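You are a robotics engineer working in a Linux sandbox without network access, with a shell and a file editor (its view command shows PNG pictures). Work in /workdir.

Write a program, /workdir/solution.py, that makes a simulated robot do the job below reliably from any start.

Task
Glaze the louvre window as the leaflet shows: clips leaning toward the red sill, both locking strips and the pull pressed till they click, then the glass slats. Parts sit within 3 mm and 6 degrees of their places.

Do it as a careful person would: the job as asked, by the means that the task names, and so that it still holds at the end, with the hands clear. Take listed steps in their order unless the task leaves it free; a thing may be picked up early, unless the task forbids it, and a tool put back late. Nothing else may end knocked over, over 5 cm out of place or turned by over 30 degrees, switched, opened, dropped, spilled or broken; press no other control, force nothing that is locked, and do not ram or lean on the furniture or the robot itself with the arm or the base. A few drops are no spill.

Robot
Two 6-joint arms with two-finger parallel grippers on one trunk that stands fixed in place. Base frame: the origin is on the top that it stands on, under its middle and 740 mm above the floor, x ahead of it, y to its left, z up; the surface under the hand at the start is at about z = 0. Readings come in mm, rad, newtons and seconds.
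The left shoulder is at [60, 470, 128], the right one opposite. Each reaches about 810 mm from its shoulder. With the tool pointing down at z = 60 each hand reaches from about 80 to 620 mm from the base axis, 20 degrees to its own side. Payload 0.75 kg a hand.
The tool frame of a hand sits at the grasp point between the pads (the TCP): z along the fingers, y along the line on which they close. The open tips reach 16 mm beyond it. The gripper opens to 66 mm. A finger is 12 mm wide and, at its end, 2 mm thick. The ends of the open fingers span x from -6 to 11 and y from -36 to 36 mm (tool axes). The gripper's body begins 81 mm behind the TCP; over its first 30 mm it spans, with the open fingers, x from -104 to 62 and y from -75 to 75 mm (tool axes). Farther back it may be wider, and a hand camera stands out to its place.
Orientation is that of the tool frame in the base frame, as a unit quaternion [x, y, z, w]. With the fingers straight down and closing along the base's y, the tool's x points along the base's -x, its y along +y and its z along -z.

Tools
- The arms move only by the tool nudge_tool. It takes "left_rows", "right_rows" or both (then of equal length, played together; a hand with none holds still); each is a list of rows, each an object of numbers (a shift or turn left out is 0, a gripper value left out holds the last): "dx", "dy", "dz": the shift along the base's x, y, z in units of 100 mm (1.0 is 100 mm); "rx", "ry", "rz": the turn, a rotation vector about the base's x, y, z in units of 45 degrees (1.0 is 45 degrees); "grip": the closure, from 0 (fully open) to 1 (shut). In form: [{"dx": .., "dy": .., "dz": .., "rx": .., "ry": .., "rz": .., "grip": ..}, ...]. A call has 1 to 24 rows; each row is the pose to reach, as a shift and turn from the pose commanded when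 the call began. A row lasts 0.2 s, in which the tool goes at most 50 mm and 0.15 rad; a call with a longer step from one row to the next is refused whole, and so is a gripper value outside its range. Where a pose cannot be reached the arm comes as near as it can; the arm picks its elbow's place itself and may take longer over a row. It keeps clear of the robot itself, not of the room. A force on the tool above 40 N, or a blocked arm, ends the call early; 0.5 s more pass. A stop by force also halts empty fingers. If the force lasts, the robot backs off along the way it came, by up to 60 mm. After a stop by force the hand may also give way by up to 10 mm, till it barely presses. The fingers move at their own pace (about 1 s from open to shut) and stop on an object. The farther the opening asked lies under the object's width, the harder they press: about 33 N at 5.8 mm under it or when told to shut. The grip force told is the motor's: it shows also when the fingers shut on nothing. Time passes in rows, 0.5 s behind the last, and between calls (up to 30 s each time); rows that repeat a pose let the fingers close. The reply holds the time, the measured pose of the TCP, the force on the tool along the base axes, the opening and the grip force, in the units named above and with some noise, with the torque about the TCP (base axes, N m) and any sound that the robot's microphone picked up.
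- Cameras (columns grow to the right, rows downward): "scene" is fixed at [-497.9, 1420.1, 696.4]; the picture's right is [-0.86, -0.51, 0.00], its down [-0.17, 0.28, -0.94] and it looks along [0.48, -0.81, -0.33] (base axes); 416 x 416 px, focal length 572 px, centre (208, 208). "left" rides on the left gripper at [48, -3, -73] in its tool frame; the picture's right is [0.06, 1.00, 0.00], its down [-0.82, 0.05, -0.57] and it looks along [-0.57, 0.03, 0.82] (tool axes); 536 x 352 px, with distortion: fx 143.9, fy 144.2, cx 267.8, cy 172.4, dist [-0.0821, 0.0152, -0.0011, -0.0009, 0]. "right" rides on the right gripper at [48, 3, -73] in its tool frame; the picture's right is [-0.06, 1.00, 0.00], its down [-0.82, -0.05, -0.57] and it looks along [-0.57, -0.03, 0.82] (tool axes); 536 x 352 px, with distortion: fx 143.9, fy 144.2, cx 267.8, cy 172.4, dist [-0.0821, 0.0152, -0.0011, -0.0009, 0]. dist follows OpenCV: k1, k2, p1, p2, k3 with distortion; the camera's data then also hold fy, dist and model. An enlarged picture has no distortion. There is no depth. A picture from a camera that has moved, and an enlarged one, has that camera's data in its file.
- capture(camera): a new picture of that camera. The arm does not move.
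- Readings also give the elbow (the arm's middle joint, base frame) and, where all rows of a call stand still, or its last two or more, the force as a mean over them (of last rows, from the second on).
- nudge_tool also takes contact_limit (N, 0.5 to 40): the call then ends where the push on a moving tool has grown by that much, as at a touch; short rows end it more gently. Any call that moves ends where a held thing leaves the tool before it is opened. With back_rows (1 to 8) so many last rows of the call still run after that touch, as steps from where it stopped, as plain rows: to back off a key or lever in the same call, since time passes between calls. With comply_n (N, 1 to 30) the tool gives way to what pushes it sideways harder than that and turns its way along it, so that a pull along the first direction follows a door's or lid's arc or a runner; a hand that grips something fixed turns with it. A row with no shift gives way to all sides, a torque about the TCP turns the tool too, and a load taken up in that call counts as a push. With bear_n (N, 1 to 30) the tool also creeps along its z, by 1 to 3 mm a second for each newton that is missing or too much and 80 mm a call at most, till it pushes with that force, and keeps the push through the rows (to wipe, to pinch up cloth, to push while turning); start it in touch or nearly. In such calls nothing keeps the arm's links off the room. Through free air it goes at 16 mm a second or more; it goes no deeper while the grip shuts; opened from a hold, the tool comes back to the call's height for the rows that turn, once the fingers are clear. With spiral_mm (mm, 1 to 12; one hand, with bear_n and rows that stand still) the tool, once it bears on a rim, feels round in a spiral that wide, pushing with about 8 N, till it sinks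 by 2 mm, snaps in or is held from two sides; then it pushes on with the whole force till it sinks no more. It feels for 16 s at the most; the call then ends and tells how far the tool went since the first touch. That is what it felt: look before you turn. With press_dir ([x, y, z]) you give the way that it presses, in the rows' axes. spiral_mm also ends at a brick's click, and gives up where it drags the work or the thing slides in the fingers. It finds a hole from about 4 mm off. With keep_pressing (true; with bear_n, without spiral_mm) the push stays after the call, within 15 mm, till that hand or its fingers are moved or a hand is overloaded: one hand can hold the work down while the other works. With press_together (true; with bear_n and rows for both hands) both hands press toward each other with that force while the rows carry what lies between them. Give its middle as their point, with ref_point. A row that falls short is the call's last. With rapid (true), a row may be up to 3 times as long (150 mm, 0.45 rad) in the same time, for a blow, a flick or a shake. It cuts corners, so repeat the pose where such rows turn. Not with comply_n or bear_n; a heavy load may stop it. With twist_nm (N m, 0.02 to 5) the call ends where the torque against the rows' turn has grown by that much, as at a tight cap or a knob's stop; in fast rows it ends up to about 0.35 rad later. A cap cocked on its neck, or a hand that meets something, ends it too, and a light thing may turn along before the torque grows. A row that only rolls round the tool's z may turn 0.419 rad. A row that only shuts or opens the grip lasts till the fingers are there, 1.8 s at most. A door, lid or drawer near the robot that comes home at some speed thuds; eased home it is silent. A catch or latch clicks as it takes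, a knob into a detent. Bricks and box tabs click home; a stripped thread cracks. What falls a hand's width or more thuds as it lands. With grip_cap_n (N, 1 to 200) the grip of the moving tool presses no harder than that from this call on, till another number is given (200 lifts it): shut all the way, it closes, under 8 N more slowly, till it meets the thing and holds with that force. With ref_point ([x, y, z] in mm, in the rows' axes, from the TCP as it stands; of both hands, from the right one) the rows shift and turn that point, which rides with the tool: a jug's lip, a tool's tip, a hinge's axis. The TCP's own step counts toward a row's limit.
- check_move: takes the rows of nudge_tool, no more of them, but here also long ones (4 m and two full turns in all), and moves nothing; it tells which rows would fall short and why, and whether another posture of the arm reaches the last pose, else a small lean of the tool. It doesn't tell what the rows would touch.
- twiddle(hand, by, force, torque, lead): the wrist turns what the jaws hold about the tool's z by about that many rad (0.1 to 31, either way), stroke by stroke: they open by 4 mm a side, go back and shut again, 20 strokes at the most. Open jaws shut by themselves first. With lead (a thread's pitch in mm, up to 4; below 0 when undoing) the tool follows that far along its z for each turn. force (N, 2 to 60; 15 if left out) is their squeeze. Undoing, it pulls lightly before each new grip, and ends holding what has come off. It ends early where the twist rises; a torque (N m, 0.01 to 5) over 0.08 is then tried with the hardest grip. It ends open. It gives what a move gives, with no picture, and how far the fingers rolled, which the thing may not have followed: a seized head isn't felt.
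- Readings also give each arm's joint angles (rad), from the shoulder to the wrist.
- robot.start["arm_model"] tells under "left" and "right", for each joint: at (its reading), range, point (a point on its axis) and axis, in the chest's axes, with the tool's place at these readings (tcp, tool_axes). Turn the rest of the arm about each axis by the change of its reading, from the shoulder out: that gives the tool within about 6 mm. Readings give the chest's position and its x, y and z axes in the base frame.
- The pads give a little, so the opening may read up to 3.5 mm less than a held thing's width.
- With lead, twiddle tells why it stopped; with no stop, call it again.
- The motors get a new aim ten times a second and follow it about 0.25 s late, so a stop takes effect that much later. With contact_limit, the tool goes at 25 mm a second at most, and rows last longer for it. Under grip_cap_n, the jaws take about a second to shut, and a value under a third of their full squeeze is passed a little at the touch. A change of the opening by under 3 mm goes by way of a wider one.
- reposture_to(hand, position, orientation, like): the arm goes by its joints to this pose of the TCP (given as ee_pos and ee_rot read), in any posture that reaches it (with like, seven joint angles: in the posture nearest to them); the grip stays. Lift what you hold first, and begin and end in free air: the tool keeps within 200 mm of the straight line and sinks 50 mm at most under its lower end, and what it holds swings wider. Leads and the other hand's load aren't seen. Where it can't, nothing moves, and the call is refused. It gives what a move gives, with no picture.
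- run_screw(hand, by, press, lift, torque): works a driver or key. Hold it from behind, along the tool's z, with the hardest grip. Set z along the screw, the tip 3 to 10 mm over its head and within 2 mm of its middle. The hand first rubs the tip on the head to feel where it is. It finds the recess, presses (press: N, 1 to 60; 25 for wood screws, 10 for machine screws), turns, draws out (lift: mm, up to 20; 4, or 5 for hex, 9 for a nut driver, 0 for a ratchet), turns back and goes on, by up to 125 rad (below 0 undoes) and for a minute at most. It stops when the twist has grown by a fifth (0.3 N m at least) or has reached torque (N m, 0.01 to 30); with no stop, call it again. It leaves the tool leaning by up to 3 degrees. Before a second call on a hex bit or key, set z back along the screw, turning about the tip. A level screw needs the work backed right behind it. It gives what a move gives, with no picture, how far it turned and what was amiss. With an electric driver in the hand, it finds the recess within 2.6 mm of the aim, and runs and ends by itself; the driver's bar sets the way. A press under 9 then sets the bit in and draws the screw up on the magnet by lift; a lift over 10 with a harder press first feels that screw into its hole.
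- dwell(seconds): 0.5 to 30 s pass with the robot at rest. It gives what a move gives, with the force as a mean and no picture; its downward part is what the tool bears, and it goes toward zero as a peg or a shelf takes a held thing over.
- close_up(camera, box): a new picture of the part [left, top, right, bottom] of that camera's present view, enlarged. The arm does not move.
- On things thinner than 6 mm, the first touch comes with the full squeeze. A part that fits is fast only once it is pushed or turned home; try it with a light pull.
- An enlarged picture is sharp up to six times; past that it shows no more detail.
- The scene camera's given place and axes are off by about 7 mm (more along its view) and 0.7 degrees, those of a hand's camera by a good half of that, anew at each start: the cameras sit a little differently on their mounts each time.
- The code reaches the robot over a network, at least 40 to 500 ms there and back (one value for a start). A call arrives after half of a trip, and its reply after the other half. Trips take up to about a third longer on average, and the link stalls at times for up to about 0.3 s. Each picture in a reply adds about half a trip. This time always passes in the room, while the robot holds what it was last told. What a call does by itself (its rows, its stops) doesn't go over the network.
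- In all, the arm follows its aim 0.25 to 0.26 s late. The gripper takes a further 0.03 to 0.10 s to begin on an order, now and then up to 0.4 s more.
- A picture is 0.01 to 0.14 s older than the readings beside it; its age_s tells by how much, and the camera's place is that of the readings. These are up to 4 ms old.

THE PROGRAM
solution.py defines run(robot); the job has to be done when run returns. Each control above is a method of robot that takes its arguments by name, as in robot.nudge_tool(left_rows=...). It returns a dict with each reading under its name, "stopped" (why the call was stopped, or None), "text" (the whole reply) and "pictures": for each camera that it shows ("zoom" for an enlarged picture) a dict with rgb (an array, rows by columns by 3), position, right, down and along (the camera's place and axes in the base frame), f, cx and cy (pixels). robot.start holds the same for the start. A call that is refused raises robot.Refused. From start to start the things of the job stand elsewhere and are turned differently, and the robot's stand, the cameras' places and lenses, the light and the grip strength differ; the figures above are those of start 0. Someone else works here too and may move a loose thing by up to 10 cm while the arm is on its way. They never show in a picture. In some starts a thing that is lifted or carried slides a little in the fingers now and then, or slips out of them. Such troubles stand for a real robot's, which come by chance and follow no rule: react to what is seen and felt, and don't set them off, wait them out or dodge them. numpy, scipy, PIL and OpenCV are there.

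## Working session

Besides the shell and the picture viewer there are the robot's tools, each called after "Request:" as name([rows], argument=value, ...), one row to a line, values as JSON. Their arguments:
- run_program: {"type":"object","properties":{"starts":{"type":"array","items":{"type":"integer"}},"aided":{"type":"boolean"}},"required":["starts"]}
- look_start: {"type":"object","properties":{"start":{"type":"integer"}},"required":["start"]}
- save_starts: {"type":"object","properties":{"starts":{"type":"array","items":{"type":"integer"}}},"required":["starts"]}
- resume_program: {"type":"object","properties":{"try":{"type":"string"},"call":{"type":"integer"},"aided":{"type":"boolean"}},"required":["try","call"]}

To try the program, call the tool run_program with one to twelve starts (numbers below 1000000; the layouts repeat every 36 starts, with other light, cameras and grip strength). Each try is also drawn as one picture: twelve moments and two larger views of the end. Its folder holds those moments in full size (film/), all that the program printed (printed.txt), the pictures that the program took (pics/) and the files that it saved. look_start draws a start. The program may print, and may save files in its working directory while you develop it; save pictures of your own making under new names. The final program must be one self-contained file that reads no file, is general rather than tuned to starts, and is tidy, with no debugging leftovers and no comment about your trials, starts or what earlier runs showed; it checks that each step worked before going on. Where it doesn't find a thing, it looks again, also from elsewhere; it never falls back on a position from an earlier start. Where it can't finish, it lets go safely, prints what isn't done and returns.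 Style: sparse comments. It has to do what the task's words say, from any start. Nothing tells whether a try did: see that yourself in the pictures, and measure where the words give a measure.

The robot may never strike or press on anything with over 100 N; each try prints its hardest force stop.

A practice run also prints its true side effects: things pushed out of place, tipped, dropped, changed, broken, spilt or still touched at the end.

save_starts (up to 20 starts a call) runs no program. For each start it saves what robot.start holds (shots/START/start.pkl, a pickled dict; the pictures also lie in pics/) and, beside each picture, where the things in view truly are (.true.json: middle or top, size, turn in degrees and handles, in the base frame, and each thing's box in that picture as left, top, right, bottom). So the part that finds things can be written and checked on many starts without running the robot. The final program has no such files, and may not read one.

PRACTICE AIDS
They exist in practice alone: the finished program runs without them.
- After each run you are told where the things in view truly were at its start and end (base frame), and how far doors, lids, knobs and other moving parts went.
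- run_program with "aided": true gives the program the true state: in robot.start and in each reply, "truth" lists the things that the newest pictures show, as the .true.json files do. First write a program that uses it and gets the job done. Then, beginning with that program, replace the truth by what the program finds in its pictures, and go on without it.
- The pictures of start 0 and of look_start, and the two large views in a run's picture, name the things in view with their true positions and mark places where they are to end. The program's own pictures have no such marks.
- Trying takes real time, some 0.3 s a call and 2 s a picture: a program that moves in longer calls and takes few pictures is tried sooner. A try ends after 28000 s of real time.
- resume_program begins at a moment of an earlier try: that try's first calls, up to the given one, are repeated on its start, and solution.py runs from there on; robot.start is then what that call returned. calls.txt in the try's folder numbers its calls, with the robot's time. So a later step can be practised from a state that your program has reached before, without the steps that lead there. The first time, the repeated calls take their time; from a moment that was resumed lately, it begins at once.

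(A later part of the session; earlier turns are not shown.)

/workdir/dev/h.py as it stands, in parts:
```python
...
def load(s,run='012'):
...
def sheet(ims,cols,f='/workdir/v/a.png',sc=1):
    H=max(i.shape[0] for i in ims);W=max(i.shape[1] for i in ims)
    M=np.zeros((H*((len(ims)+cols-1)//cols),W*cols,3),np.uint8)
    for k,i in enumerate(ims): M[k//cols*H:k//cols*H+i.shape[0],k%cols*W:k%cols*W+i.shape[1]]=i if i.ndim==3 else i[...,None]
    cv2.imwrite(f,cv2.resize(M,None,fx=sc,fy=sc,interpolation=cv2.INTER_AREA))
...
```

```bash
cd /workdir && cat src/a_geo.py src/b_shapes.py
```

```text
"""Glazes the louvre window: six clips, two locking strips, the pull, three slats."""
from copy import copy
from functools import lru_cache
from itertools import combinations, product

import cv2
import numpy as np
from scipy.spatial import ConvexHull
from scipy.spatial.transform import Rotation

cv2.setNumThreads(1)
RNG = np.random.default_rng(0)
norm = np.linalg.norm


class Trouble(Exception):
    """A step did not work; it may be tried again."""


# ---------------------------------------------------------------- geometry (mm, rad)

def unit(v):
    v = np.asarray(v, float)
    return v / np.maximum(norm(v, axis=-1, keepdims=True), 1e-12)


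def pose(R=np.eye(3), p=(0, 0, 0)):
    R, p = np.asarray(R, float), np.asarray(p, float)
    T = np.zeros(np.broadcast_shapes(R.shape[:-2], p.shape[:-1]) + (4, 4))
    T[..., :3, :3], T[..., :3, 3], T[..., 3, 3] = R, p, 1
    return T


def shift(x=0, y=0, z=0):
    return pose(p=np.stack(np.broadcast_arrays(x, y, z), -1))


def spin(axis, angle):
    T = np.tile(np.eye(4), np.shape(angle) + (1, 1))
    i, j = (axis + 1) % 3, (axis + 2) % 3
    T[..., i, i] = T[..., j, j] = np.cos(angle)
    T[..., j, i] = np.sin(angle)
    T[..., i, j] = -T[..., j, i]
    return T


def rx(degrees):
    return spin(0, np.radians(degrees))


def ry(degrees):
    return spin(1, np.radians(degrees))


def rz(degrees):
    return spin(2, np.radians(degrees))


def inv(T):
    R = np.swapaxes(T[..., :3, :3], -1, -2)
    return pose(R, -(R @ T[..., :3, 3:])[..., 0])


def apply(T, points):
    points = np.asarray(points, float)
    offset = T[..., :3, 3] if points.ndim == 1 else T[..., None, :3, 3]
    return points @ np.swapaxes(T[..., :3, :3], -1, -2) + offset


def twist(x):
    x = np.array(x, float)
    R = Rotation.from_rotvec(x[..., 3:].reshape(-1, 3)).as_matrix()
    return pose(R.reshape(x.shape[:-1] + (3, 3)), x[..., :3])


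def untwist(T):
    w = Rotation.from_matrix(T[..., :3, :3].reshape(-1, 3, 3)).as_rotvec()
    return np.concatenate([T[..., :3, 3], w.reshape(T.shape[:-2] + (3,))], -1)


def adjoint(T, cov):
    """A pose's covariance, restated in the axes that T is given in."""
    R = T[:3, :3]
    A = np.block([[R, np.cross(T[:3, 3], R.T).T], [np.zeros((3, 3)), R]])
    return A @ cov @ A.T


def angle(A, B):
    trace = (A[..., :3, :3] * B[..., :3, :3]).sum((-1, -2))
    return np.degrees(np.arccos(np.clip((trace - 1) / 2, -1, 1)))


def axes_along(z):
    z = unit(z)
    x = unit(np.cross(np.where(abs(z[..., :1]) < .9, [1, 0, 0], [0, 1, 0]), z))
    return pose(np.stack([x, np.cross(z, x), z], -1))


def spread(mm, degrees):
    """Standard deviations of a pose: three shifts, three turns."""
    return np.r_[np.ones(3) * mm, np.ones(3) * np.radians(degrees)]


DOWN = ry(180)

# ---------------------------------------------------------------- arm kinematics

LINKS = np.array([(0, 0, 0), (0, 0, 0), (59.55, 0, 300), (0, 0, 200), (0, 0, 100), (0, 0, 0)])
AXES = (2, 1, 1, 2, 1, 2)
WRIST_TO_TCP = 199.8
LOWEST = np.array([-2.6, -1.3, .42, -2.95, .2, -2.97])
HIGHEST = np.array([2.6, 1.16, 2.95, 2.95, 2.12, 2.97])
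MASSES = ((1, .79, (20, 0, 210)), (2, .32, (0, 0, 105)), (3, .41, (0, 0, 55)),
          (4, .12, (0, 0, 45)), (5, .75, (-12, 0, 110)))


def shoulder(side):
    return np.array([60., 470 * side, 128])


def chain(side, q):
    """Frames of the six joints and of the tool."""
    T, frames = pose(p=shoulder(side)), []
    for k in range(6):
        joint = spin(AXES[k], q[..., k])
        joint[..., :3, 3] = LINKS[k]
        T = T @ joint
        frames.append(T)
    return np.stack(frames + [T @ shift(z=WRIST_TO_TCP)], -3)


def forward(side, q):
    return chain(side, q)[..., 6, :, :]


def inverse(side, T):
    w = T[..., :3, 3] - WRIST_TO_TCP * T[..., :3, 2] - shoulder(side)
    upper, lower, kink = np.hypot(59.55, 300), 300, np.arctan2(59.55, 300)
    bend = np.arccos(np.clip(((w * w).sum(-1) - upper ** 2 - lower ** 2) / (2 * upper * lower), -1, 1))
    q1 = np.arctan2(w[..., 1], w[..., 0])
    q2 = (np.arctan2(np.hypot(w[..., 0], w[..., 1]), w[..., 2]) - kink
          - np.arctan2(lower * np.sin(bend), upper + lower * np.cos(bend)))
    q3 = bend + kink
    M = np.swapaxes(spin(2, q1) @ spin(1, q2 + q3), -1, -2)[..., :3, :3] @ T[..., :3, :3]
    return np.stack([q1, q2, q3, np.arctan2(M[..., 1, 2], M[..., 0, 2]),
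                     np.arccos(np.clip(M[..., 2, 2], -1, 1)), np.arctan2(M[..., 2, 1], -M[..., 2, 0])], -1)


def slack(q):
    """Least distance of a posture from the joint limits."""
    return np.minimum(q - LOWEST, HIGHEST - q).min(-1)


def jacobian(side, q):
    F = chain(side, q)
    axes = np.array([F[k, :3, AXES[k]] for k in range(6)])
    return np.c_[np.cross(axes, F[6, :3, 3] - F[:6, :3, 3]), axes].T


def gravity(side, q, load=0.):
    """Torque (N m) of the arm's weight and its load about each joint."""
    F, torque = chain(side, q), np.zeros(q.shape)
    for link, mass, centre in MASSES + ((6, load, (0, 0, 35)),):
        at = apply(F[..., link, :, :], centre)
        for k in range(1, min(link, 5) + 1):
            arm, axis = at - F[..., k, :3, 3], F[..., k, :3, AXES[k]]
            torque[..., k] += 9.81e-3 * mass * (arm[..., 0] * axis[..., 1] - arm[..., 1] * axis[..., 0])
    return torque


# ---------------------------------------------------------------- shapes

def box(x, y, z, T=np.eye(4)):
    return apply(T, list(product(x, y, z)))


def lathe(profile, sides=20):
    """Convex body of revolution about z from (radius, height) pairs."""
    a = np.arange(sides) * 2 * np.pi / sides
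    return np.concatenate([np.c_[r * np.cos(a), r * np.sin(a), np.full(sides, z)] for r, z in profile])


class Solid:
    """A union of convex pieces; with a step, also sample points along its edges."""

    def __init__(self, pieces, step=None, marks=()):
        self.pieces = [np.asarray(p, float) for p in pieces]
        hulls = [ConvexHull(p) for p in self.pieces]
        faces = [np.unique(h.equations.round(4), axis=0) for h in hulls]
        self.planes = np.array([np.resize(f, (max(map(len, faces)), 4)) for f in faces])
        self.corners = np.concatenate(self.pieces)
        self.low, self.high = self.corners.min(0), self.corners.max(0)
        self.middle, self.radius = (self.low + self.high) / 2, norm(self.high - self.low) / 2
        if step:
            edges = [(*h.points[np.intersect1d(h.simplices[i], h.simplices[j])], *h.equations[[i, j], :3])
                     for h in hulls for i, row in enumerate(h.neighbors) for j in row
                     if i < j and h.equations[i, :3] @ h.equations[j, :3] < .999]
            samples = self.sample(edges, step)
            at, _, one, two = samples
            dot = (one * two).sum(1, keepdims=True)
            probes = (one + two, one * 1.5 - two * (.5 + dot), two * 1.5 - one * (.5 + dot))
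            samples = samples[:, np.all([self.distance(at + .1 * unit(p)) > 0 for p in probes], 0)]
            self.sharp = (samples[2] * samples[3]).sum(1) < .8
            if len(marks):
                samples = np.concatenate([samples, self.sample(marks, step / 3)], 1)
                self.sharp = np.r_[self.sharp, np.ones(samples.shape[1] - len(self.sharp), bool)]
            self.at, self.tangent, *self.normals = samples

    @staticmethod
    def sample(edges, step):
        rows = []
        for a, b, one, two in edges:
            n = max(1, round(norm(b - a) / step))
            rows += [(a + (b - a) * (k + .5) / n, unit(b - a), one, two) for k in range(n)]
        return np.swapaxes(np.array(rows, float), 0, 1)

    def heights(self, points):
        flat = self.planes.reshape(-1, 4)
        return (flat[:, :3] @ points.T + flat[:, 3:]).reshape(self.planes.shape[:2] + (len(points),))

    def distance(self, points):
        return self.heights(points).max(1).min(0)

    def hides(self, points, eye):
        """Which points are hidden from the eye."""
        ray = eye - points
        t = np.clip(((self.middle - points) * ray).sum(1) / (ray * ray).sum(1), 0, 1)
        near = norm(points + t[:, None] * ray - self.middle, axis=1) < self.radius
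        a, b = self.heights(points[near]), self.heights(eye[None])
        t = a / (a - b + 1e-12)
        enter, leave = np.where(a > 0, t, 0).max(1), np.where(b > 0, t, 1).min(1)
        near[near] = ((enter < leave) & ~((a > 0) & (b > 0)).any(1)).any(0)
        return near


def outline(points, z):
    up = np.array([0, 0, 1.])
    points = [np.array([*p, z], float) for p in points]
    return [(a, b, up, up) for a, b in zip(points, points[1:])]


FRAME_TOP = 40
SLOT_Y = (-54, 21, 96)
STRIP_X, STRIP_Y, PEG_Y = 134.4, 6, 120
PULL_HOLE = (0, -123.4)


def make_frame():
    pieces = [box((-156, 156), (-146, -134), (0, 40)), box((-120, 120), (-134, -112), (0, 40)),
              box((-120, 120), (124, 146), (0, 40))]
    circle = np.c_[np.cos(np.arange(13) * np.pi / 6), np.sin(np.arange(13) * np.pi / 6)]
    slot = np.array([(120, -3.2), (126, -3.2), (126, -7.15), (134.3, -7.15), (134.3, 7.15), (126, 7.15),
                     (126, 3.2), (120, 3.2)])
    marks = outline(4.1 * circle + PULL_HOLE, FRAME_TOP)
    for s in (-1, 1):
        pieces.append(box((120 * s, 147.7 * s), (-134, 146), (0, 40)))
        for y in SLOT_Y:
            marks += outline(slot * (s, 1) + (0, y), FRAME_TOP)
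        for y in (-PEG_Y, PEG_Y):
            marks += outline(3.2 * circle + (s * STRIP_X, STRIP_Y + y), FRAME_TOP)
    return Solid(pieces, 4, marks)


def make_clip(s):
    """Origin: foot of the channel, on the back of its web; s = 1 has the groove toward +x."""
    lean = rx(30)
    pieces = [box((0, 2.6), (-7, 7), (0, 64), lean), box((0, 15), (-7, 7), (0, 4), lean),
              box((-5.7, 1.8), (-11, -5), (-2, 18)),
              np.r_[box((-13.8, -5.7), (-14.95, -1.05), (-2.7, 18)), box((-12.6, -6.9), (-13.7, -2.3), (-4,))]]
    for side in (-1, 1):
        pieces.append(np.r_[box((0, 15), (3 * side, 7 * side), (0, 64), lean),
                            box((0, 15), (5.8 * side, 7 * side), (72,), lean)])
    return Solid([p * (s, 1, 1) for p in pieces], 1.5)


FRAME = make_frame()
FRAME_FACE = Solid([p * (1, 1, .01) + (0, 0, .99 * FRAME_TOP) for p in FRAME.pieces[1:]], 4)
CLIPS = {'white': make_clip(1), 'black': make_clip(-1)}
SLAT = Solid([box((-116, 116), (-2.5, 2.5), (0, 90))], 3)


@lru_cache
def hand_solid(width):
    """What the hand hides from a camera, in the tool's frame."""
    finger = [(x, y, z) for x, z, ys in ((-2, 16.5, (-.2, 2)), (9, 16.5, (-.2, 2)), (20, -33, (4, 21)),
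                                         (23, -53, (5, 24)), (-27, -53, (6, 24))) for y in ys]
    knuckle = [(x, y, z) for y in (5.5, 26)
               for x, z in ((20, -34), (28, -44), (31, -50), (31, -57), (27, -62), (-27, -62), (-27, -50))]
    carriage = [(x, y, z) for x in (-22, 22) for y, z in ((7, -60), (28, -60), (7, -82), (44, -82))]
    pieces = [(np.array(p) + (0, width / 2, 0)) * (1, s, 1) for p in (finger, knuckle, carriage) for s in (-1, 1)]
    return Solid(pieces + [box((-32, 26), (-75, 75), (-150, -81)), box((-106, -32), (-23, 23), (-135, -90))])


def hand_balls(width):
    """Balls (x, y, z, radius) that fill the hand."""
    balls = []
    for z in (14, 9, 3, -5, -15, -28, -45, -65):
        back = 16 - z
        inner, outer = .094 * back, min(1.5 + .39 * back, 26)
        r = max(2, .6 * (outer - inner))
        for x in np.linspace(max(-1.5 - .355 * back, -26) + r, 8.4 + (.21 if z > -40 else .3) * back - r, 3):
            balls += [(x, s * (width + inner + outer) / 2, z, r) for s in (-1, 1)]
    balls += [(x, y, -99, 19) for x in (-14, 10) for y in (-58, -29, 0, 29, 58)]
    balls += [(-85, -10, -112, 26), (-85, 10, -112, 26), (-48, 0, -125, 22), (0, -24, -135, 34), (0, 24, -135, 34)]
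    return np.array(balls + [(0, 0, -175, 36), (53, 0, -81, 20)])


def clearance(centres, radii, bodies):
    """Least gap between each set of balls and the table or the given (solid, pose) pairs."""
    points = centres.reshape(-1, 3)
    radii = np.broadcast_to(radii, centres.shape[:-1]).ravel()
    gaps = points[:, 2] - radii + 4
    for solid, T in bodies:
        corners = apply(T, solid.corners)
        near = np.flatnonzero(points[:, 2] - radii < corners[:, 2].max() + 30)
        for k in (0, 1):
            at, reach = points[near, k], radii[near] + 30
            near = near[(at > corners[:, k].min() - reach) & (at < corners[:, k].max() + reach)]
        if len(near):
            gaps[near] = np.minimum(gaps[near], solid.distance(apply(inv(T), points[near])) - radii[near])
    return np.minimum(gaps.reshape(centres.shape[:-1]).min(-1), 30)


def ball_gap(a, ra, b, rb):
    squares = (a * a).sum(-1)[..., :, None] + (b * b).sum(-1)[..., None, :] - 2 * a @ np.swapaxes(b, -1, -2)
    return (np.sqrt(np.maximum(squares, 0)) - ra[:, None] - rb).min((-1, -2))


FIXTURES = [(Solid([lathe(((110, 0), (110, 22)), 8), lathe(((78, 0), (78, 170)), 8),
                    box((-200, 0), (-60, 60), (0, 85))]), shift(60, 470 * s)) for s in (-1, 1)]
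FIXTURES.append((Solid([lathe(((55, 0), (55, 90)), 8), box((-150, 40), (-35, 35), (0, 900))]), shift()))
```

```bash
cd /workdir && cat src/c_vision.py
```

```text
# ---------------------------------------------------------------- pictures

def ramp(value, zero, one):
    return np.clip((value - zero) / (one - zero), 0, 1)


# Colour classes, from lightness, blueness and greenness as logarithms relative to the table.
TINTS = {
    'top': lambda light, blue, green: ramp(blue, .35, .48) * ramp(green, .05, .02) * ramp(light, -.35, -.1),
    'red': lambda light, blue, green: ramp(green, -.1, -.2),
    'grey': lambda light, blue, green: ramp(blue, .12, .36) * ramp(green, .09, .05),
    'white': lambda light, blue, green: ramp(blue, .12, .32) * ramp(green, .09, .05) * ramp(light, -.5, -.1),
    'black': lambda light, blue, green: ramp(blue, .12, .36) * ramp(green, .09, .05) * ramp(light, .35, .1),
    'pull': lambda light, blue, green: ramp(blue, -.3, -.6) * ramp(green, 0, .08),
    'slat': lambda light, blue, green: ramp(blue, .15, .3) * ramp(green, .025, .055) * ramp(light, .1, .4),
    'strip': lambda light, blue, green: ramp(blue - 2 * green, 0, .16) * ramp(blue, .34, .22) * ramp(green, -.14, -.08),
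    'tan': lambda light, blue, green: ramp(3 * green - blue, .08, .2) * ramp(blue, -.5, -.35),
    'dark': lambda light, blue, green: ramp(light, .6, -1.2),
}


def lookup(image, uv, outside=0):
    flat = uv.reshape(-1, 2).astype(np.float32)
    grid = np.resize(flat, (len(flat) // 1000 + 1, 1000, 2))
    found = cv2.remap(image, grid, None, cv2.INTER_LINEAR, borderValue=(outside,) * 4)
    return found.reshape((-1,) + image.shape[2:])[:len(flat)].reshape(uv.shape[:-1] + image.shape[2:])


class Shot:
    """An enlarged picture of a hand's camera, with the joint values at that moment."""

    def __init__(self, arm, picture, q):
        self.arm, self.q, self.width = arm, q, arm.width
        self.rgb, self.f = picture['rgb'], float(picture['f'])
        self.centre = np.array([picture['cx'], picture['cy']]) - .5
        self.size = np.array(self.rgb.shape[1::-1])
        self.other = arm.other.q, arm.other.width
        self.cache = {}
        self.place()

    def place(self):
        self.camera = self.arm.tool(self.q) @ self.arm.mount
        self.cache.clear()

    def pixels(self, seen):
        return np.clip(self.centre + self.f * seen[..., :2] / np.maximum(seen[..., 2:], 1e-3), -2e4, 2e4)

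    def project(self, points):
        return self.pixels(apply(inv(self.camera), points))

    def rays(self, uv):
        uv = (np.asarray(uv, float) - self.centre) / self.f
        return unit(np.concatenate([uv, np.ones_like(uv[..., :1])], -1)) @ self.camera[:3, :3].T

    def on_plane(self, uv, z):
        rays = self.rays(uv)
        return self.camera[:3, 3] + rays * (z - self.camera[2, 3]) / np.minimum(rays[..., 2:], -1e-3)

    def silhouette(self, bodies, grow=0):
        mask = np.zeros(self.size[::-1], np.uint8)
        for solid, T in bodies:
            T = inv(self.camera) @ T
            for piece in solid.pieces:
                seen = apply(T, piece)
                front, back = seen[seen[:, 2] > 10], seen[seen[:, 2] <= 10]
                if len(front):
                    cuts = front + (back[:, None] - front) * ((front[:, 2] - 10) / (front[:, 2] - back[:, None, 2]))[..., None]
                    uv = self.pixels(np.r_[front, cuts.reshape(-1, 3)])
                    cv2.fillConvexPoly(mask, cv2.convexHull(np.int32(uv * 8)), 1, shift=3)
        return cv2.dilate(mask, np.ones((2 * grow + 1,) * 2, np.uint8)) > 0

    def free(self):
        """1 where the camera's own hand is not in the way."""
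        if 'free' not in self.cache:
            hand = hand_solid(round(self.width)), self.camera @ inv(self.arm.mount)
            self.cache['free'] = np.float32(~self.silhouette([hand], 2))
        return self.cache['free']

    def other_hand(self):
        return hand_solid(round(self.other[1])), self.arm.other.tool(self.other[0])

    def smooth(self):
        if 'smooth' not in self.cache:
            self.cache['smooth'] = cv2.GaussianBlur(np.float32(self.rgb), (0, 0), .8)
        return self.cache['smooth']

    def tint(self, name):
        if name not in self.cache:
            r, g, b = cv2.split(np.log(self.smooth() + 3) - np.float32(np.log(self.arm.table + 3)))
            self.cache[name] = np.minimum(TINTS[name](g, b - r, g - (r + b) / 2), 1)
        return self.cache[name]


def table_colour(shots):
    pixels = np.concatenate([shot.smooth()[:200:3, ::3].reshape(-1, 3) for shot in shots]) + 3
    tone = np.log(pixels)
    chroma = np.c_[tone[:, 0] - tone[:, 2], 3 * tone[:, 1] - 1.5 * (tone[:, 0] + tone[:, 2])]
    keep = (abs(chroma[:, 0] - .42) < .22) & (abs(pixels[:, 1] - 95) < 60)
    for reach in (.15, .1, .07):
        middle = np.median(chroma[keep], 0)
        keep = (norm(chroma - middle, axis=1) < reach) & (abs(pixels[:, 1] - 95) < 60)
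    red, green = middle[0] / 2, middle[1] / 3
    return np.median(pixels[keep, 1]) * np.exp([red - green, 0, -red - green]) - 3


# ---------------------------------------------------------------- fitting shapes to edges

def edge_samples(solid, T, shot, camera, bodies, outer):
    """Edge points of the solid that the shot shows, their pixels and the edge normals there."""
    eye = apply(inv(T), camera[:3, 3])
    facing = [((eye - solid.at) * n).sum(1) > 0 for n in solid.normals]
    rim = facing[0] != facing[1]
    k = np.flatnonzero(rim if outer else rim | (facing[0] & solid.sharp))
    view = inv(camera) @ T
    seen = apply(view, solid.at[k])
    uv, outward = shot.pixels(seen), unit(solid.normals[0] + solid.normals[1])[k]
    along = unit(shot.pixels(apply(view, solid.at[k] + .1 * solid.tangent[k])) - uv)
    normal = along[:, ::-1] * (1, -1)
    normal *= np.where(((shot.pixels(apply(view, solid.at[k] + .1 * outward)) - uv) * normal).sum(1) < 0, -1, 1)[:, None]
    keep = np.flatnonzero((lookup(shot.free(), uv) > .99) & (seen[:, 2] > 15))
    keep = keep[~solid.hides(solid.at[k[keep]] + .25 * outward[keep], eye)]
    cell = np.c_[uv[keep] // 4, np.arctan2(*normal[keep].T) // 1.6 + 4] @ [1e4, 10, 1]
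    keep = keep[np.unique(cell, return_index=True)[1]]
    if outer:
        beyond = solid.at[k[keep]] + 1.5 * outward[keep]
        keep = keep[~solid.hides(beyond + 400 * unit(beyond - eye), eye)]
    for other, at in bodies + [shot.other_hand()]:
        keep = keep[~other.hides(apply(inv(at) @ T, solid.at[k[keep]] + .3 * outward[keep]), apply(inv(at), camera[:3, 3]))]
    return seen[keep], uv[keep], normal[keep]


def edge_peaks(shot, uv, normal, span, tint):
    """Offsets along each normal of the strongest edges, and their strengths."""
    step = max(.5, span / 20)
    offsets = np.arange(-span - 3 * step, span + 3.1 * step, step)
    line = uv[:, None] + offsets[:, None] * normal[:, None]
    side = (normal[:, ::-1] * (1, -1))[:, None] * max(1.3, step)
    image = shot.tint(tint) if tint else shot.smooth()
    profile = (lookup(image, line - side) + lookup(image, line) + lookup(image, line + side)) / 3
    drop = profile[:, :-4] + profile[:, 1:-3] - profile[:, 3:-1] - profile[:, 4:]
    if tint:
        strength = drop / 1.2
    else:
        strength = norm(drop, axis=2) / (profile[:, 2:-2].mean(2) + 30) * 1.4
    free = lookup(shot.free(), line) > .99
    a, b, c = strength[:, :-2], strength[:, 1:-1], strength[:, 2:]
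    peak = np.where((b >= a) & (b > c) & free[:, :-6] & free[:, 6:], b, 0).clip(0)
    place = offsets[3:-3] + step * .5 * (a - c) / np.minimum(a - 2 * b + c, -1e-6)
    best = np.argsort(-peak, 1)[:, :4]
    peak = np.take_along_axis(peak, best, 1)
    return np.where(peak > 0, np.take_along_axis(place, best, 1), 0), peak ** 2 / (peak ** 2 + .3 ** 2)


def fit(solid, T, shots, prior, pivot=None, loose=None, tint=None, bodies=(), starts=40):
    """Fit a solid's pose to the edges in the shots.

    prior holds the deviations (or the covariance) of the pose in the axes of pivot; loose those of
    the cameras. Returns the pose, the share of its edges that were found, and its covariance.
    """
    pivot = T @ shift(*solid.middle) if pivot is None else pivot
    n = 6 + (0 if loose is None else 6 * len(shots))
    cov = np.diag(np.resize(np.ones(6) if loose is None else loose, n) ** 2)
    cov[:6, :6] = np.diag(prior ** 2) if prior.ndim == 1 else prior
    stiff, root, x, scale = np.linalg.inv(cov), np.linalg.cholesky(cov), np.zeros(n), 1.
    coarse, fine = bool(tint), 0
    while fine < 2:
        moved = pivot @ twist(x[:6])
        rows = []
        for i, shot in enumerate(shots):
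            camera = shot.camera if loose is None else shot.camera @ twist(x[6 + 6 * i:][:6])
            seen, uv, normal = edge_samples(solid, moved @ inv(pivot) @ T, shot, camera, list(bodies), coarse)
            slope = np.c_[normal, -(normal * seen[:, :2]).sum(1) / seen[:, 2]] * shot.f / seen[:, 2:]
            view = inv(moved) @ camera
            J, local = np.zeros((len(uv), n)), slope @ view[:3, :3].T
            J[:, :6] = np.c_[slope @ (camera[:3, :3].T @ pivot[:3, :3]), np.cross(apply(view, seen), local)]
            if loose is not None:
                J[:, 6 + 6 * i:12 + 6 * i] = -np.c_[slope, np.cross(seen, slope)]
            rows.append((shot, uv, normal, J))
        J = np.concatenate([row[3] for row in rows])
        if len(J) < 12:
            return T, 0., cov[:6, :6]
        reach = 2.5 * scale * np.percentile(norm(J @ root, axis=1), 80)
        span = float(np.clip(reach, 3, 60))
        peaks = [edge_peaks(shot, uv, normal, span, tint if coarse else None) for shot, uv, normal, _ in rows if len(uv)]
        place, strength = (np.concatenate(p).astype(np.float32) for p in zip(*peaks))
        k = slice(None, None, 1 + len(J) // 300 if span > 3 else 1)
        J, place, strength = J[k], place[k], strength[k]
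        steps = RNG.normal(size=(starts if span > 3 else 1, n)) @ root.T * scale * span / max(reach, 3)
        steps[0] = 0
        products = (J[:, :, None] * J[:, None]).reshape(len(J), -1)
        for sigma in np.geomspace(span / 3.5, max(.55, span / 14), 7):
            miss = place - np.float32(steps @ J.T)[..., None]
            vote = strength * np.exp(np.maximum(miss * miss * np.float32(-.5 / sigma ** 2), -30))
            total = vote.sum(2)
            weight = .3 / (total + .3) / sigma ** 2
            info = ((total * weight) @ products).reshape(-1, n, n) + stiff
            score = .3 * np.log(total + .3).sum(1) - .5 * ((x + steps) @ stiff * (x + steps)).sum(1)
            pull = ((vote * miss).sum(2) * weight) @ J - (x + steps) @ stiff
            steps = steps + np.linalg.solve(info, pull[..., None])[..., 0]
        best = score.argmax()
        x = x + steps[best]
        fine += span == 3 and not coarse
        scale *= .35
        coarse = coarse and span > 16
    miss = place - (J @ steps[best])[:, None]
    quality = ((abs(miss) < 1) & (strength > .12)).any(1).mean()
    return pivot @ twist(x[:6]) @ inv(pivot) @ T, quality, np.linalg.inv((info[best] - stiff) / 4 + stiff)[:6, :6]


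# ---------------------------------------------------------------- maps of the table

class Chart:
    """A level grid over part of the table."""

    def __init__(self, x, y, cell):
        self.cell = cell
        self.xy = np.stack(np.meshgrid(np.arange(*x, cell), np.arange(*y, cell)), -1).astype(float)

    def of(self, shots, tint, z, hidden=None):
        """Each shot's colour class at this height, and where that shot sees the grid."""
        points = np.dstack([self.xy, np.full(self.xy.shape[:2], z)])
        values, weights = [], []
        for shot in shots:
            uv = shot.project(points.reshape(-1, 3)).reshape(self.xy.shape)
            free = shot.free() * ~hidden(shot) if hidden else shot.free()
            values.append(lookup(shot.tint(tint), uv))
            weights.append(lookup(free, uv) * (unit(shot.camera[:3, 3] - points)[..., 2] > .45))
        return np.array(values), np.array(weights, np.float32)

    def match(self, layers, reach, yaws):
        """Scores [yaw, row, column] of (image, pattern) layers; a pattern is a function of x and y."""
        n = int(reach / self.cell)
        x, y = np.meshgrid(*[np.arange(-n, n + 1) * self.cell] * 2)
        scores = []
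        for a in np.radians(yaws):
            u, v = x * np.cos(a) + y * np.sin(a), y * np.cos(a) - x * np.sin(a)
            scores.append(sum(cv2.filter2D(np.float32(image), -1, np.float32(pattern(u, v)), borderType=cv2.BORDER_CONSTANT)
                              for image, pattern in layers))
        return np.array(scores)

    def best(self, scores, yaws):
        k, row, column = np.unravel_index(scores.argmax(), scores.shape)
        return scores.max(), shift(*self.xy[row, column]) @ rz(yaws[k])


def share(mask):
    return mask / max(mask.sum(), 1)


def spot_frame(shots, yaws=np.arange(0, 360, 6)):
    """Score and rough pose of the frame, from its grey top and its red sill."""
    def top(x, y):
        edge = np.maximum(abs(x) - 134, abs(y - 6) - 129)
        return share(abs(edge) < 13) - .5 * share(abs(edge - 38) < 10) - .5 * share(abs(edge + 45) < 20)

    def sill(x, y):
        return .8 * share((abs(x) < 150) & (abs(y + 142) < 10))

    chart, layers = Chart((-60, 760), (-500, 560), 6), []
    for tint, pattern in (('top', top), ('red', sill)):
        values, weights = chart.of(shots, tint, FRAME_TOP)
        mean = (values * weights).sum(0) / np.maximum(weights.sum(0), 1)
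        layers.append((cv2.GaussianBlur(mean, (0, 0), 1), pattern))
    return chart.best(chart.match(layers, 250, yaws), yaws)


def find_mount(arm, shots):
    """Where the camera truly sits, from the outline of the open fingers."""
    tip = [(x, y, 16) for x in (-1.5, 8.4) for y in (0, .8)]
    cuts = [[(x, y, z) for x in (-1.5 - .351 * (16 - z), 8.4 + .212 * (16 - z))
             for y in (.094 * (16 - z), .8 + .402 * (16 - z))] for z in (-18, -40)]
    pieces = [(np.array(p) + (0, shots[0].width / 2, 0)) * (1, s, 1) for p in (tip + cuts[0], cuts[0] + cuts[1])
              for s in (-1, 1)]
    fingers = Solid(pieces, 1.5)
    near = fingers.at[:, 2] > -17
    fingers.at, fingers.tangent, fingers.sharp = fingers.at[near], fingers.tangent[near], np.zeros(near.sum(), bool)
    fingers.normals = [n[near] for n in fingers.normals]
    mean = copy(shots[0])
    mean.rgb = np.exp(np.mean([np.log(shot.rgb + 20.) for shot in shots], 0)) - 20
    mean.camera = shift(z=-2000) @ arm.given_mount
    mean.cache = {'free': np.ones(mean.size[::-1], np.float32)}
    T, quality, _ = fit(fingers, shift(z=-2000), [mean], spread((5, 4, 6), .15), mean.camera, tint='dark', starts=200)
    return inv(T) @ mean.camera, quality
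```

```bash
cd /workdir && cat src/d_arm.py src/e_rig.py src/x_meas.py dev/h.py
```

```text
# ---------------------------------------------------------------- the arms

SAG = np.array([0, 2.4, 2.5, 10, 4, 0]) * 1e-3
FRICTION = np.array([4.5, 12.5, 8, 2.5, 3, 3.5]) * 1e-3
LINK_BALLS = ((1, (0, 0, 0), 60), (1, (0, 0, 100), 35), (1, (0, 0, 160), 35), (1, (0, 0, 220), 40),
              (1, (20, 0, 285), 60), (2, (0, 0, 0), 55), (2, (0, 0, 60), 35), (2, (0, 0, 110), 30),
              (2, (0, 0, 160), 36), (2, (0, 0, 205), 38), (2, (0, 0, 255), 40), (2, (0, 0, 300), 42))
OPEN = 66.


class Arm:
    """One arm: its readings, its calibration and its motion."""

    def __init__(self, rig, name):
        self.rig, self.name, self.side = rig, name, 1 if name == 'left' else -1
        along = unit([-.5735, .034 * self.side, .8182])
        down = unit(np.cross(along, [.0595 * self.side, 1, 0]))
        self.given_mount = pose(np.c_[np.cross(down, along), down, along], [47.7, -2.8 * self.side, -73.1])
        self.mount = self.given_mount
        self.errors = np.zeros(23)
        self.bias = np.zeros((2, 6))
        self.camera_offsets = []
        self.aim = self.held = self.table = None
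        self.update()
        self.sighted = self.q

    @property
    def other(self):
        return self.rig.arms[self.side > 0]

    @property
    def width(self):
        return self.rig.reading[self.name + '_gripper_width']

    def update(self):
        """Joint values, made finer by the reading of the tool's pose."""
        reading, s = self.rig.reading, self.side
        q = np.array(reading[self.name + '_joint angles'])[[0, 1, 3, 4, 5, 6]] * [-s, 1, 1, -s, 1, -s]
        T = pose(Rotation.from_quat(reading[self.name + '_ee_rot']).as_matrix(), reading[self.name + '_ee_pos'])
        F, J, weight = forward(s, q), jacobian(s, q), spread(.1, .06) ** -2
        miss = np.r_[T[:3, 3] - F[:3, 3], untwist(T @ inv(F))[3:]]
        self.q = q + np.linalg.solve(J.T * weight @ J + np.eye(6) * 4e6, J.T @ (weight * miss))

    def corrections(self, q, errors):
        """Joint offsets and flex, and the pose error of the arm's foot."""
        flex = np.r_[0, errors[6:11]] if errors.ndim == 1 else np.c_[np.zeros(len(errors)), errors[:, 6:11]]
        foot = pose(p=shoulder(self.side))
        return errors[..., :6] + flex * gravity(self.side, q), foot @ twist(errors[..., 11:17]) @ inv(foot)

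    def tool(self, q=None, errors=None):
        """True pose of the tool at these joint readings."""
        q = self.q if q is None else q
        errors = self.errors if errors is None else errors
        offsets, foot = self.corrections(q, errors)
        return foot @ forward(self.side, q + offsets) @ twist(errors[..., 17:])

    def solve(self, T):
        """Joint readings at which the tool truly has this pose."""
        q = inverse(self.side, inv(self.corrections(self.q, self.errors)[1]) @ T @ inv(twist(self.errors[17:])))
        return q - self.corrections(q, self.errors)[0]

    def balls(self, q, width=None, held=None):
        hand = hand_balls(self.width if width is None else width)
        if held:
            part, grip = held
            hand = np.r_[hand, np.c_[apply(grip, part.balls[:, :3]), part.balls[:, 3]]]
        links = chain(self.side, q + self.errors[:6])
        centres = [apply(links[..., k, :, :], [at]) for k, at, _ in LINK_BALLS]
        centres.append(apply(self.tool(q), hand[:, :3]))
        return np.concatenate(centres, -2), np.r_[[r for *_, r in LINK_BALLS], hand[:, 3]]

    def room(self, q, bodies, width=None, held=None, alone=False):
        """Gap (up to 30 mm) to the bodies and to the other arm; negative out of reach."""
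        centres, radii = self.balls(q, width, held)
        gap = clearance(centres[..., 2:, :], radii[2:], bodies + FIXTURES)
        first = len(LINK_BALLS)
        gap = np.minimum(gap, ball_gap(centres[..., :5, :], radii[:5], centres[..., first - 1:, :], radii[first - 1:]))
        if not alone:
            gap = np.minimum(gap, ball_gap(centres, radii, *self.other.balls(self.other.q, held=self.other.held)))
        return np.where(slack(q) > 0, gap, -99)

    def sync(self):
        """Make the commanded pose known again by naming it outright."""
        aim = self.q - self.sag(self.q)
        T = forward(self.side, aim)
        self.rig.call('reposture_to', hand=self.name, position=T[:3, 3].tolist(),
                      orientation=Rotation.from_matrix(T[:3, :3]).as_quat().tolist())
        self.aim = aim

    def sag(self, q):
        return SAG * gravity(self.side, q, self.held[0].mass if self.held else 0)

    def aim_for(self, q, way):
        """Command that makes up for sag and for friction in joints that move this way."""
        return (q - self.sag(q) + way * FRICTION
                - self.bias[0] * (1 - way) / 2 - self.bias[1] * (1 + way) / 2)

    def play(self, aims, opening=None, **options):
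        """Command these joint values, one to a row."""
        rows = [self.aim]
        for aim in aims:
            a, b = forward(self.side, np.array([rows[-1], aim]))
            n = int(max(norm(a[:3, 3] - b[:3, 3]) / 47, angle(a, b) / 8.2)) + 1
            rows += list(np.linspace(rows[-1], aim, n + 1)[1:])
        for first in range(1, len(rows), 24):
            batch = np.array(rows[first:first + 24])
            start, T = forward(self.side, self.aim), forward(self.side, batch)
            steps = np.c_[(T[:, :3, 3] - start[:3, 3]) / 100, untwist(T @ inv(start))[:, 3:] / (np.pi / 4)]
            grip = {} if opening is None else {'grip': float(np.clip(1 - opening / OPEN, 0, 1))}
            steps = [dict(zip(('dx', 'dy', 'dz', 'rx', 'ry', 'rz'), step), **grip) for step in steps.tolist()]
            stopped = self.rig.call('nudge_tool', **{self.name + '_rows': steps}, **options)['stopped']
            self.aim = batch[-1]
            if stopped:
                self.sync()
                raise Trouble(f'the {self.name} arm stopped: {stopped}')

    def follow(self, path, pace=1., opening=None):
        """Run along a joint path, easing in and out of each leg."""
        aims = []
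        for a, b in zip(path, path[1:]):
            T = forward(self.side, np.linspace(a, b, 30))
            length = np.r_[0, np.maximum(norm(np.diff(T[:, :3, 3], axis=0), axis=1) / 45,
                                         angle(T[1:], T[:-1]) / 7.8).cumsum()] / pace + np.arange(30) * 1e-6
            ease = min(1., length[-1] / 2)
            marks = np.r_[ease * .5, np.linspace(ease, length[-1] - ease, int(length[-1] - 2 * ease) + 2)[1:],
                          length[-1] - ease * .3, length[-1]][-2 if length[-1] < .7 else 0:]
            share = np.interp(marks, length, np.linspace(0, 1, 30))
            aims += list(self.aim_for(a + share[:, None] * (b - a), np.clip((b - a) / .004, -1, 1)))
        self.play(aims, opening)

    def route(self, goal, bodies):
        """A collision-free joint path, by way of one or two other postures if need be."""
        def room(q):
            return self.room(q, bodies, held=self.held)

        ends = np.array([self.q, goal])
        allowed = np.minimum(room(ends) - 1.5, 18)

        def free(a, b):
            n = int(abs(b - a) @ [40, 40, 35, 15, 20, 8]) + 3
            q = np.linspace(a, b, n)[1:-1]
            away = (abs(q[:, None] - ends) @ [400, 400, 350, 150, 200, 80])
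            need = np.minimum((allowed + .08 * away).min(1), 18)
            return all((room(q[k::4]) > need[k::4]).all() for k in range(min(4, len(q))))

        if free(*ends):
            return list(ends)
        tools = self.tool(ends)
        near = [self.solve(shift(z=up) @ tools @ shift(z=-back))
                for up, back in ((40, 0), (0, 50), (90, 0), (50, 50), (160, 0), (110, 70), (240, 0))]
        vias = np.r_[np.concatenate(near), [self.rest(), (near[4][0] + near[4][1]) / 2]]
        for attempt in range(3):
            if attempt:
                extra = ends[0] + RNG.random((40, 1)) * (ends[1] - ends[0]) + RNG.normal(size=(40, 6)) * .3 * attempt
                vias = np.r_[vias, extra - [0, .25, .1, 0, 0, 0]]
            vias = vias[room(vias) > 12]
            checked = {}

            def leg(i, j):
                if (i, j) not in checked:
                    checked[i, j] = free(nodes[i], nodes[j])
                return checked[i, j]

            nodes = np.r_[ends, vias]
            cost = (abs(nodes[:, None] - nodes) * [2, 2, 2, 1, 1, 1]).max(-1) + .3
            options = [(0, i, 1) for i in range(2, len(nodes))]
            options += [(0, i, j, 1) for i, j in product(range(2, len(nodes)), repeat=2) if i != j]
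            for option in sorted(options, key=lambda o: cost[o[:-1], o[1:]].sum()):
                if len(checked) > 150:
                    break
                if leg(*option[:2]) and leg(*option[-2:]) and leg(*option[1:3]):
                    return list(nodes[list(option)])
        raise Trouble(f'no free path for the {self.name} arm')

    def go(self, q, bodies, opening=None):
        self.follow(self.route(q, bodies), .6 if self.held and self.held[0].mass > .1 else 1, opening)

    def facing(self, eye, target, roll, slant=7):
        """Joint values that put the camera at eye and the target above the fingertips in its picture."""
        ahead = unit(np.subtract(target, eye))
        side = unit(np.cross(ahead, -rz(roll)[..., :3, 0]))
        T = pose(np.stack([np.cross(side, ahead), side, ahead], -1), eye) @ ry(slant)
        return self.solve(T @ shift(*-self.mount[:3, 3]))

    def viewpoint(self, points, distance, bodies, dislike):
        """A free posture that shows the points from about this far; dislike rates directions to the eye."""
        target, n = points.mean(0), 2500
        toward = unit(RNG.normal(size=(n, 3)))
        toward[:, 2] = abs(toward[:, 2])
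        far = np.exp(abs(RNG.normal(size=n)) * .5)
        eyes = target + toward * (distance * far)[:, None]
        q = self.facing(eyes, target, RNG.uniform(0, 360, n), RNG.uniform(5, 20, n))
        cost = (dislike(toward) + 1.5 * np.log(far) + .25 * (abs(q - self.q) * [2, 2, 2, 1, 1, 1]).max(1)
                + np.where(slack(q) > .04, 0, 99))
        best = np.argsort(cost)[:80]
        best = best[(cost[best] < 50) & (self.room(q[best], bodies) > 20)][:25]
        centres, radii = self.other.balls(self.other.q)
        for k in best:
            hidden = np.any([solid.hides(apply(inv(T), points), apply(inv(T), eyes[k])) for solid, T in bodies], 0)
            ray = unit(eyes[k] - points)
            offset = centres[:, None] - points
            along = np.clip((offset * ray).sum(2), 0, norm(eyes[k] - target))
            hidden = hidden | (norm(offset - along[..., None] * ray, axis=2) < radii[:, None]).any(0)
            cost[k] += 4 * hidden.mean()
        if not len(best):
            raise Trouble(f'the {self.name} camera has no viewpoint')
        best = best[cost[best].argmin()]
        return q[best], cost[best]

    def rest(self):
        return np.array([.1 * self.side, -.55, 1.75, 0, 1.6, 0])


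# ---------------------------------------------------------------- the robot and its calibration

# Per arm: joint offsets, joint flex, pose of its foot, and a rest that changes with the posture.
ARM_ERRORS = np.r_[.03, .025, .025, .05, .05, .05, .0008, .001, .005, .005, 1e-5, spread(3, .5), spread(.7, .17)]
WIDE_BOX = (90, 0, 446, 234)


class Rig:
    """The robot, with a Kalman filter over the arms' errors and the frame's place."""

    def __init__(self, robot):
        self.robot, self.reading = robot, robot.start
        self.arms = [Arm(self, 'left'), Arm(self, 'right')]
        self.cov = np.diag(np.r_[ARM_ERRORS, ARM_ERRORS, 1, 1, 1] ** 2)
        self.frame = None
        self.lens = {name: {k: v for k, v in picture.items() if k != 'rgb'}
                     for name, picture in robot.start['pictures'].items()}

    def call(self, tool, **arguments):
        try:
            self.reading = getattr(self.robot, tool)(**arguments)
        except self.robot.Refused as refusal:
            raise Trouble(f'{tool} was refused: {refusal}') from None
        for arm in self.arms:
            arm.update()
        return self.reading

    def snap(self, arm, points=None, margin=8):
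        """A picture of the wide view, or enlarged to hold these points."""
        window = WIDE_BOX
        if points is not None:
            seen, lens = apply(inv(arm.tool() @ arm.mount), points), self.lens[arm.name]
            xy = np.clip(seen[:, :2] / np.maximum(seen[:, 2:], 1), -1.5, 1.5)
            r2 = (xy * xy).sum(1, keepdims=True)
            uv = xy * (1 + r2 * (lens['dist'][0] + r2 * lens['dist'][1])) * lens['f'] + (lens['cx'], lens['cy'])
            half = np.clip(np.ptp(uv, axis=0) / 2 + margin, (40, 26), (200, 130))
            middle = np.clip((uv.min(0) + uv.max(0)) / 2, half, (536, 352) - half)
            window = np.r_[middle - half, middle + half].round(1)
        picture = self.robot.close_up(camera=arm.name, box=[float(v) for v in window])['pictures']['zoom']
        return self.shot(arm, picture)

    def shot(self, arm, picture):
        R = Rotation.from_matrix(np.c_[picture['right'], picture['down'], picture['along']]).as_matrix()
        T = pose(R, picture['position']) @ inv(arm.given_mount)
        arm.camera_offsets.append(T[:3, 3] - forward(arm.side, arm.q)[:3, 3])
        arm.q = inverse(arm.side, shift(*-np.median(arm.camera_offsets, 0)) @ T)
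        return Shot(arm, picture, arm.q)

    def doubt_frame(self, mm, degrees, anew=None):
        if anew is not None:
            self.frame = anew
            self.cov[46:], self.cov[:, 46:] = 0, 0
        self.cov[46:, 46:] += np.diag([mm, mm, np.radians(degrees)]) ** 2

    def sight(self, shot, bodies=(), guess=None):
        """Fit the frame in a shot and learn from it; tells whether it was there."""
        arm = shot.arm
        first = 0 if arm.side > 0 else 23
        own, rest = np.r_[first:first + 23, 46:49], slice(first + 17, first + 23)
        kept = np.exp(-abs(shot.q - arm.sighted) @ [3, 3, 3, 1.5, 1.5, 1])
        arm.sighted = shot.q
        arm.errors[17:] *= kept
        self.cov[rest] *= kept
        self.cov[:, rest] *= kept
        self.cov[rest, rest] += np.diag(ARM_ERRORS[17:] ** 2 * (1.02 - kept ** 2))
        shot.place()
        before = shot.camera

        def view(change):
            """How the frame would seem moved, about the camera, after this change of state."""
            camera = arm.tool(shot.q, arm.errors + change[..., :23]) @ arm.mount
            moved = shift(change[..., 23], change[..., 24]) @ self.frame @ spin(2, change[..., 25])
            return untwist(inv(camera) @ moved @ inv(self.frame) @ before)

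        H = view(np.eye(26) * 1e-5).T / 1e-5
        cross = self.cov[:, own] @ H.T
        expected = H @ cross[own]
        if guess is None:
            T, quality, left = fit(FRAME, self.frame, [shot], expected, before, bodies=bodies)
        else:
            guess = fit(FRAME_FACE, guess, [shot], spread((8, 8, 12), 2.5), tint='top', bodies=bodies, starts=100)[0]
            T, quality, left = fit(FRAME, guess, [shot], spread(3, .6), bodies=bodies)
            left = adjoint(inv(before) @ guess @ shift(*FRAME.middle), left)
        self.last = quality, untwist(inv(before) @ T @ inv(self.frame) @ before), expected + left
        measured, change = untwist(inv(before) @ T @ inv(self.frame) @ before), np.zeros(49)
        gain = cross @ np.linalg.inv(expected if guess is None else expected + left)
        if quality < .7 or measured @ np.linalg.solve(expected + left, measured) > 45:
            return False
        for _ in range(4):
            change = gain @ (measured - view(change[own]) + H @ change[own])
        self.cov -= gain @ (expected - left if guess is None else expected + left) @ gain.T
        for k, each in enumerate(self.arms):
            each.errors = each.errors + change[23 * k:23 * k + 23]
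        self.frame = shift(*change[46:48]) @ self.frame @ spin(2, change[48])
        shot.place()
        return True

    def calibrate(self, shots):
        """Camera mounts, the arms' errors and the frame's place from the first pictures."""
        for arm in self.arms:
            own = [shot for shot in shots if shot.arm is arm]
            arm.table = table_colour(own)
            mount, quality = find_mount(arm, own)
            if quality < .5:
                raise Trouble(f'the {arm.name} camera does not make out its fingers')
            arm.mount = mount
        for shot in shots:
            shot.place()
        score, frame = max((spot_frame([shot]) for shot in shots), key=lambda found: found[0])
        if score < .45:
            raise Trouble('the frame is not in sight')
        self.doubt_frame(40, 8, frame)
        yaws = np.degrees(np.arctan2(frame[1, 0], frame[0, 0])) + np.arange(-12, 13, 4)
        spotted = sorted(((*spot_frame([shot], yaws), shot) for shot in shots), key=lambda found: -found[0])
        used = []
        for score, guess, shot in spotted:
            before = shot.camera
            shot.place()
            if score > .3 and norm(guess[:3, 3] - frame[:3, 3]) < 110:
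                if self.sight(shot, guess=shot.camera @ inv(before) @ guess):
                    used.append(shot)
        used += [shot for shot in shots if shot not in used and self.sight(shot)]
        if min(sum(shot.arm is arm for shot in used) for arm in self.arms) < 2:
            raise Trouble('the frame was not made out well enough')
        return used

import pickle
SURVEY=(((320, 220, 410), (330, 50), 0), ((190, 70, 400), (360, 0), 60), ((330, 160, 370), (340, -10), -140),
        ((370, 320, 410), (540, 250), -30), ((200, 330, 400), (150, 200), -60), ((360, 500, 400), (380, 470), 0))
def run(robot):
    rig=Rig(robot); L,R=rig.arms; shots=[]; out={}
    th=robot.start['truth']
    bodies=[(Solid([box((100,480),(-300,650),(0,110)),box((480,850),(-250,450),(0,270))]),shift())]
    L.sync();R.sync()
    def sv(a,ks):
        for k in ks:
            e,t,r=SURVEY[k]; a.go(a.facing(np.array(e)*(1,a.side,1),(t[0],t[1]*a.side,0),r*a.side),bodies); shots.append(rig.snap(a))
    sv(R,(3,4,5)); sv(L,range(6)); sv(R,(0,1,2)); rig.calibrate(shots)
    lf=[t for t in th if t['name']=='leaflet'][0]
    bodies=[(FRAME,rig.frame),(Solid([np.r_[box((-210,210),(-97,97),(0,)),box((-210,210),(70,97),(265,))]]),shift(*lf['centre'][:2])@rz(lf['yaw'])),
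            (Solid([box((190,390),(190,590),(0,98))]),shift()),(Solid([box((0,700),(-600,200),(0,2))]),shift())]
    def views(tag,a,pts,dist,dirs,margin=6):
        for d in dirs:
            try:
                q,c=a.viewpoint(pts,dist,bodies,lambda u:6*norm(u-unit(d),axis=1))
                a.go(q,bodies+[(Solid([box((0,700),(-600,200),(0,30))]),shift())]); a.play([a.aim])
            except Trouble as e: print(tag,e); continue
            s=rig.snap(a,pts,margin); out.setdefault(tag,[]).append(s)
    def B(c,h): return box(*[(c[i]-h[i],c[i]+h[i]) for i in range(3)])
    key=tuple(round(v) for v in lf['centre'][:2])
    if key==(671,47):
        views('pull',R,B((355,-257,18),(13,13,18)),130,[(-1,0,.5),(0,-1,.6),(-.3,-.3,1)])
        views('end',R,B((508,-496,10),(140,12,10)),260,[(0,1,.7),(-.3,0,1)])
        views('peg',R,B((385,-492,10),(18,12,10)),130,[(-1,0,.45),(0,-1,.45),(0,1,.5),(0,0,1)])
        views('kit',R,B((360,-300,10),(140,130,10)),300,[(0,0,1),(-1,0,1),(0,-1,.8)])
        views('slot',R,apply(rig.frame,B((128,21,35),(12,12,10))),130,[(0,0,1),(0,.7,1),(-.6,.2,1)])
        R.go(R.rest(),bodies)
        views('slot2',L,apply(rig.frame,B((-128,21,35),(12,12,10))),130,[(0,0,1),(0,-.7,1)])
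        views('rack',L,B((315,315,40),(90,120,50)),260,[(0,1,.6),(-1,0.3,.6)])
        views('leaf',L,B((671,200,130),(100,60,130)),300,[(-.5,1,.4)])
    if key==(613,141):
        views('pull',R,B((222,-213,13),(20,20,13)),130,[(0,0,1),(0,-1,.7),(-1,0,.7),(1,0,.9)])
    if key==(640,202):
        views('peg',R,B((191,-64,12),(18,12,10)),130,[(0,0,1),(0,-1,.6),(-1,0,.5)])
        views('end',R,B((311,-54,10),(140,20,10)),260,[(0,-.5,1)])
    for s in shots+sum(out.values(),[]): s.place()
    rig.robot=None
    for s in sum(out.values(),[]): out.setdefault('_',[]).append(0)
    out.pop('_')
    pickle.dump(({k:[(s.rgb,s.f,s.centre,s.camera,s.arm.name,s.q,s.arm.mount,s.arm.table) for s in v] for k,v in out.items()},rig.frame),open('log.pkl','wb'))
import sys,glob,pickle,time,json
src=''.join(open(f).read() for f in sorted(glob.glob('/workdir/src/[a-w]_*.py')))
open('/tmp/core.py','w').write(src); sys.path.insert(0,'/tmp')
from core import *
import core
np.set_printoptions(precision=2,suppress=True,linewidth=190)
S12=[0,1,5,6,8,15,18,19,21,27,29,34]
def things(s):
    T={}
    for c in ['scene','left','right']:
        for t in json.load(open(f'/workdir/shots/{s}/pics/000_{c}.true.json'))['things']: T[(t['name'],tuple(t['centre']))]=t
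    return list(T.values())
def load(s,run='012'):
    log,st,sp=pickle.load(open(f'/workdir/runs/{run}_start{s}/log.pkl','rb'))
    class Rb: start=dict(st,pictures=sp)
    rig=Rig(Rb); shots=[]
    for n,r,aim,p in log:
        rig.reading=r
        for a in rig.arms: a.update()
        shots.append(rig.shot(rig.arms[n=='right'],p))
    return rig,shots
def draw(shot,bodies,sc=1,col=(0,0,255),occ=()):
    im=cv2.resize(np.uint8(shot.rgb)[...,::-1],None,fx=sc,fy=sc,interpolation=cv2.INTER_CUBIC)
    for solid,T in bodies:
        if not hasattr(solid,'at'): solid=Solid(solid.pieces,4)
        _,uv,_=edge_samples(solid,T,shot,shot.camera,list(occ),False)
        for u in uv: cv2.circle(im,tuple(np.int32(((u+.5)*sc-.5)*8).tolist()),6,col,-1,cv2.LINE_AA,3)
    return im
def sheet(ims,cols,f='/workdir/v/a.png',sc=1):
    H=max(i.shape[0] for i in ims);W=max(i.shape[1] for i in ims)
    M=np.zeros((H*((len(ims)+cols-1)//cols),W*cols,3),np.uint8)
    for k,i in enumerate(ims): M[k//cols*H:k//cols*H+i.shape[0],k%cols*W:k%cols*W+i.shape[1]]=i if i.ndim==3 else i[...,None]
    cv2.imwrite(f,cv2.resize(M,None,fx=sc,fy=sc,interpolation=cv2.INTER_AREA))
def yaw(T): return np.degrees(np.arctan2(T[1,0],T[0,0]))
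```

```bash
cd /workdir && cat > dev/m1.py <<'E'
from h import *
out,frame=pickle.load(open('/workdir/runs/013_start0/log.pkl','rb'))
print({k:len(v) for k,v in out.items()})
ims=[]
for k in ('pull','end','peg'):
    for v in out[k]:
        im=np.uint8(v[0])[...,::-1].copy(); cv2.putText(im,k,(5,15),0,.5,(0,255,255)); ims.append(im)
sheet(ims,3,'/workdir/v/a.png')
ims=[]
for k in ('kit','slot','slot2','rack','leaf'):
    for v in out[k]:
        im=np.uint8(v[0])[...,::-1].copy(); cv2.putText(im,k,(5,15),0,.5,(0,255,255)); ims.append(im)
sheet(ims,3,'/workdir/v/b.png')
E
cd dev && OMP_NUM_THREADS=1 python3 m1.py
```

```text
{'pull': 3, 'end': 2, 'peg': 4, 'kit': 3, 'slot': 3, 'slot2': 2, 'rack': 2, 'leaf': 1}
```

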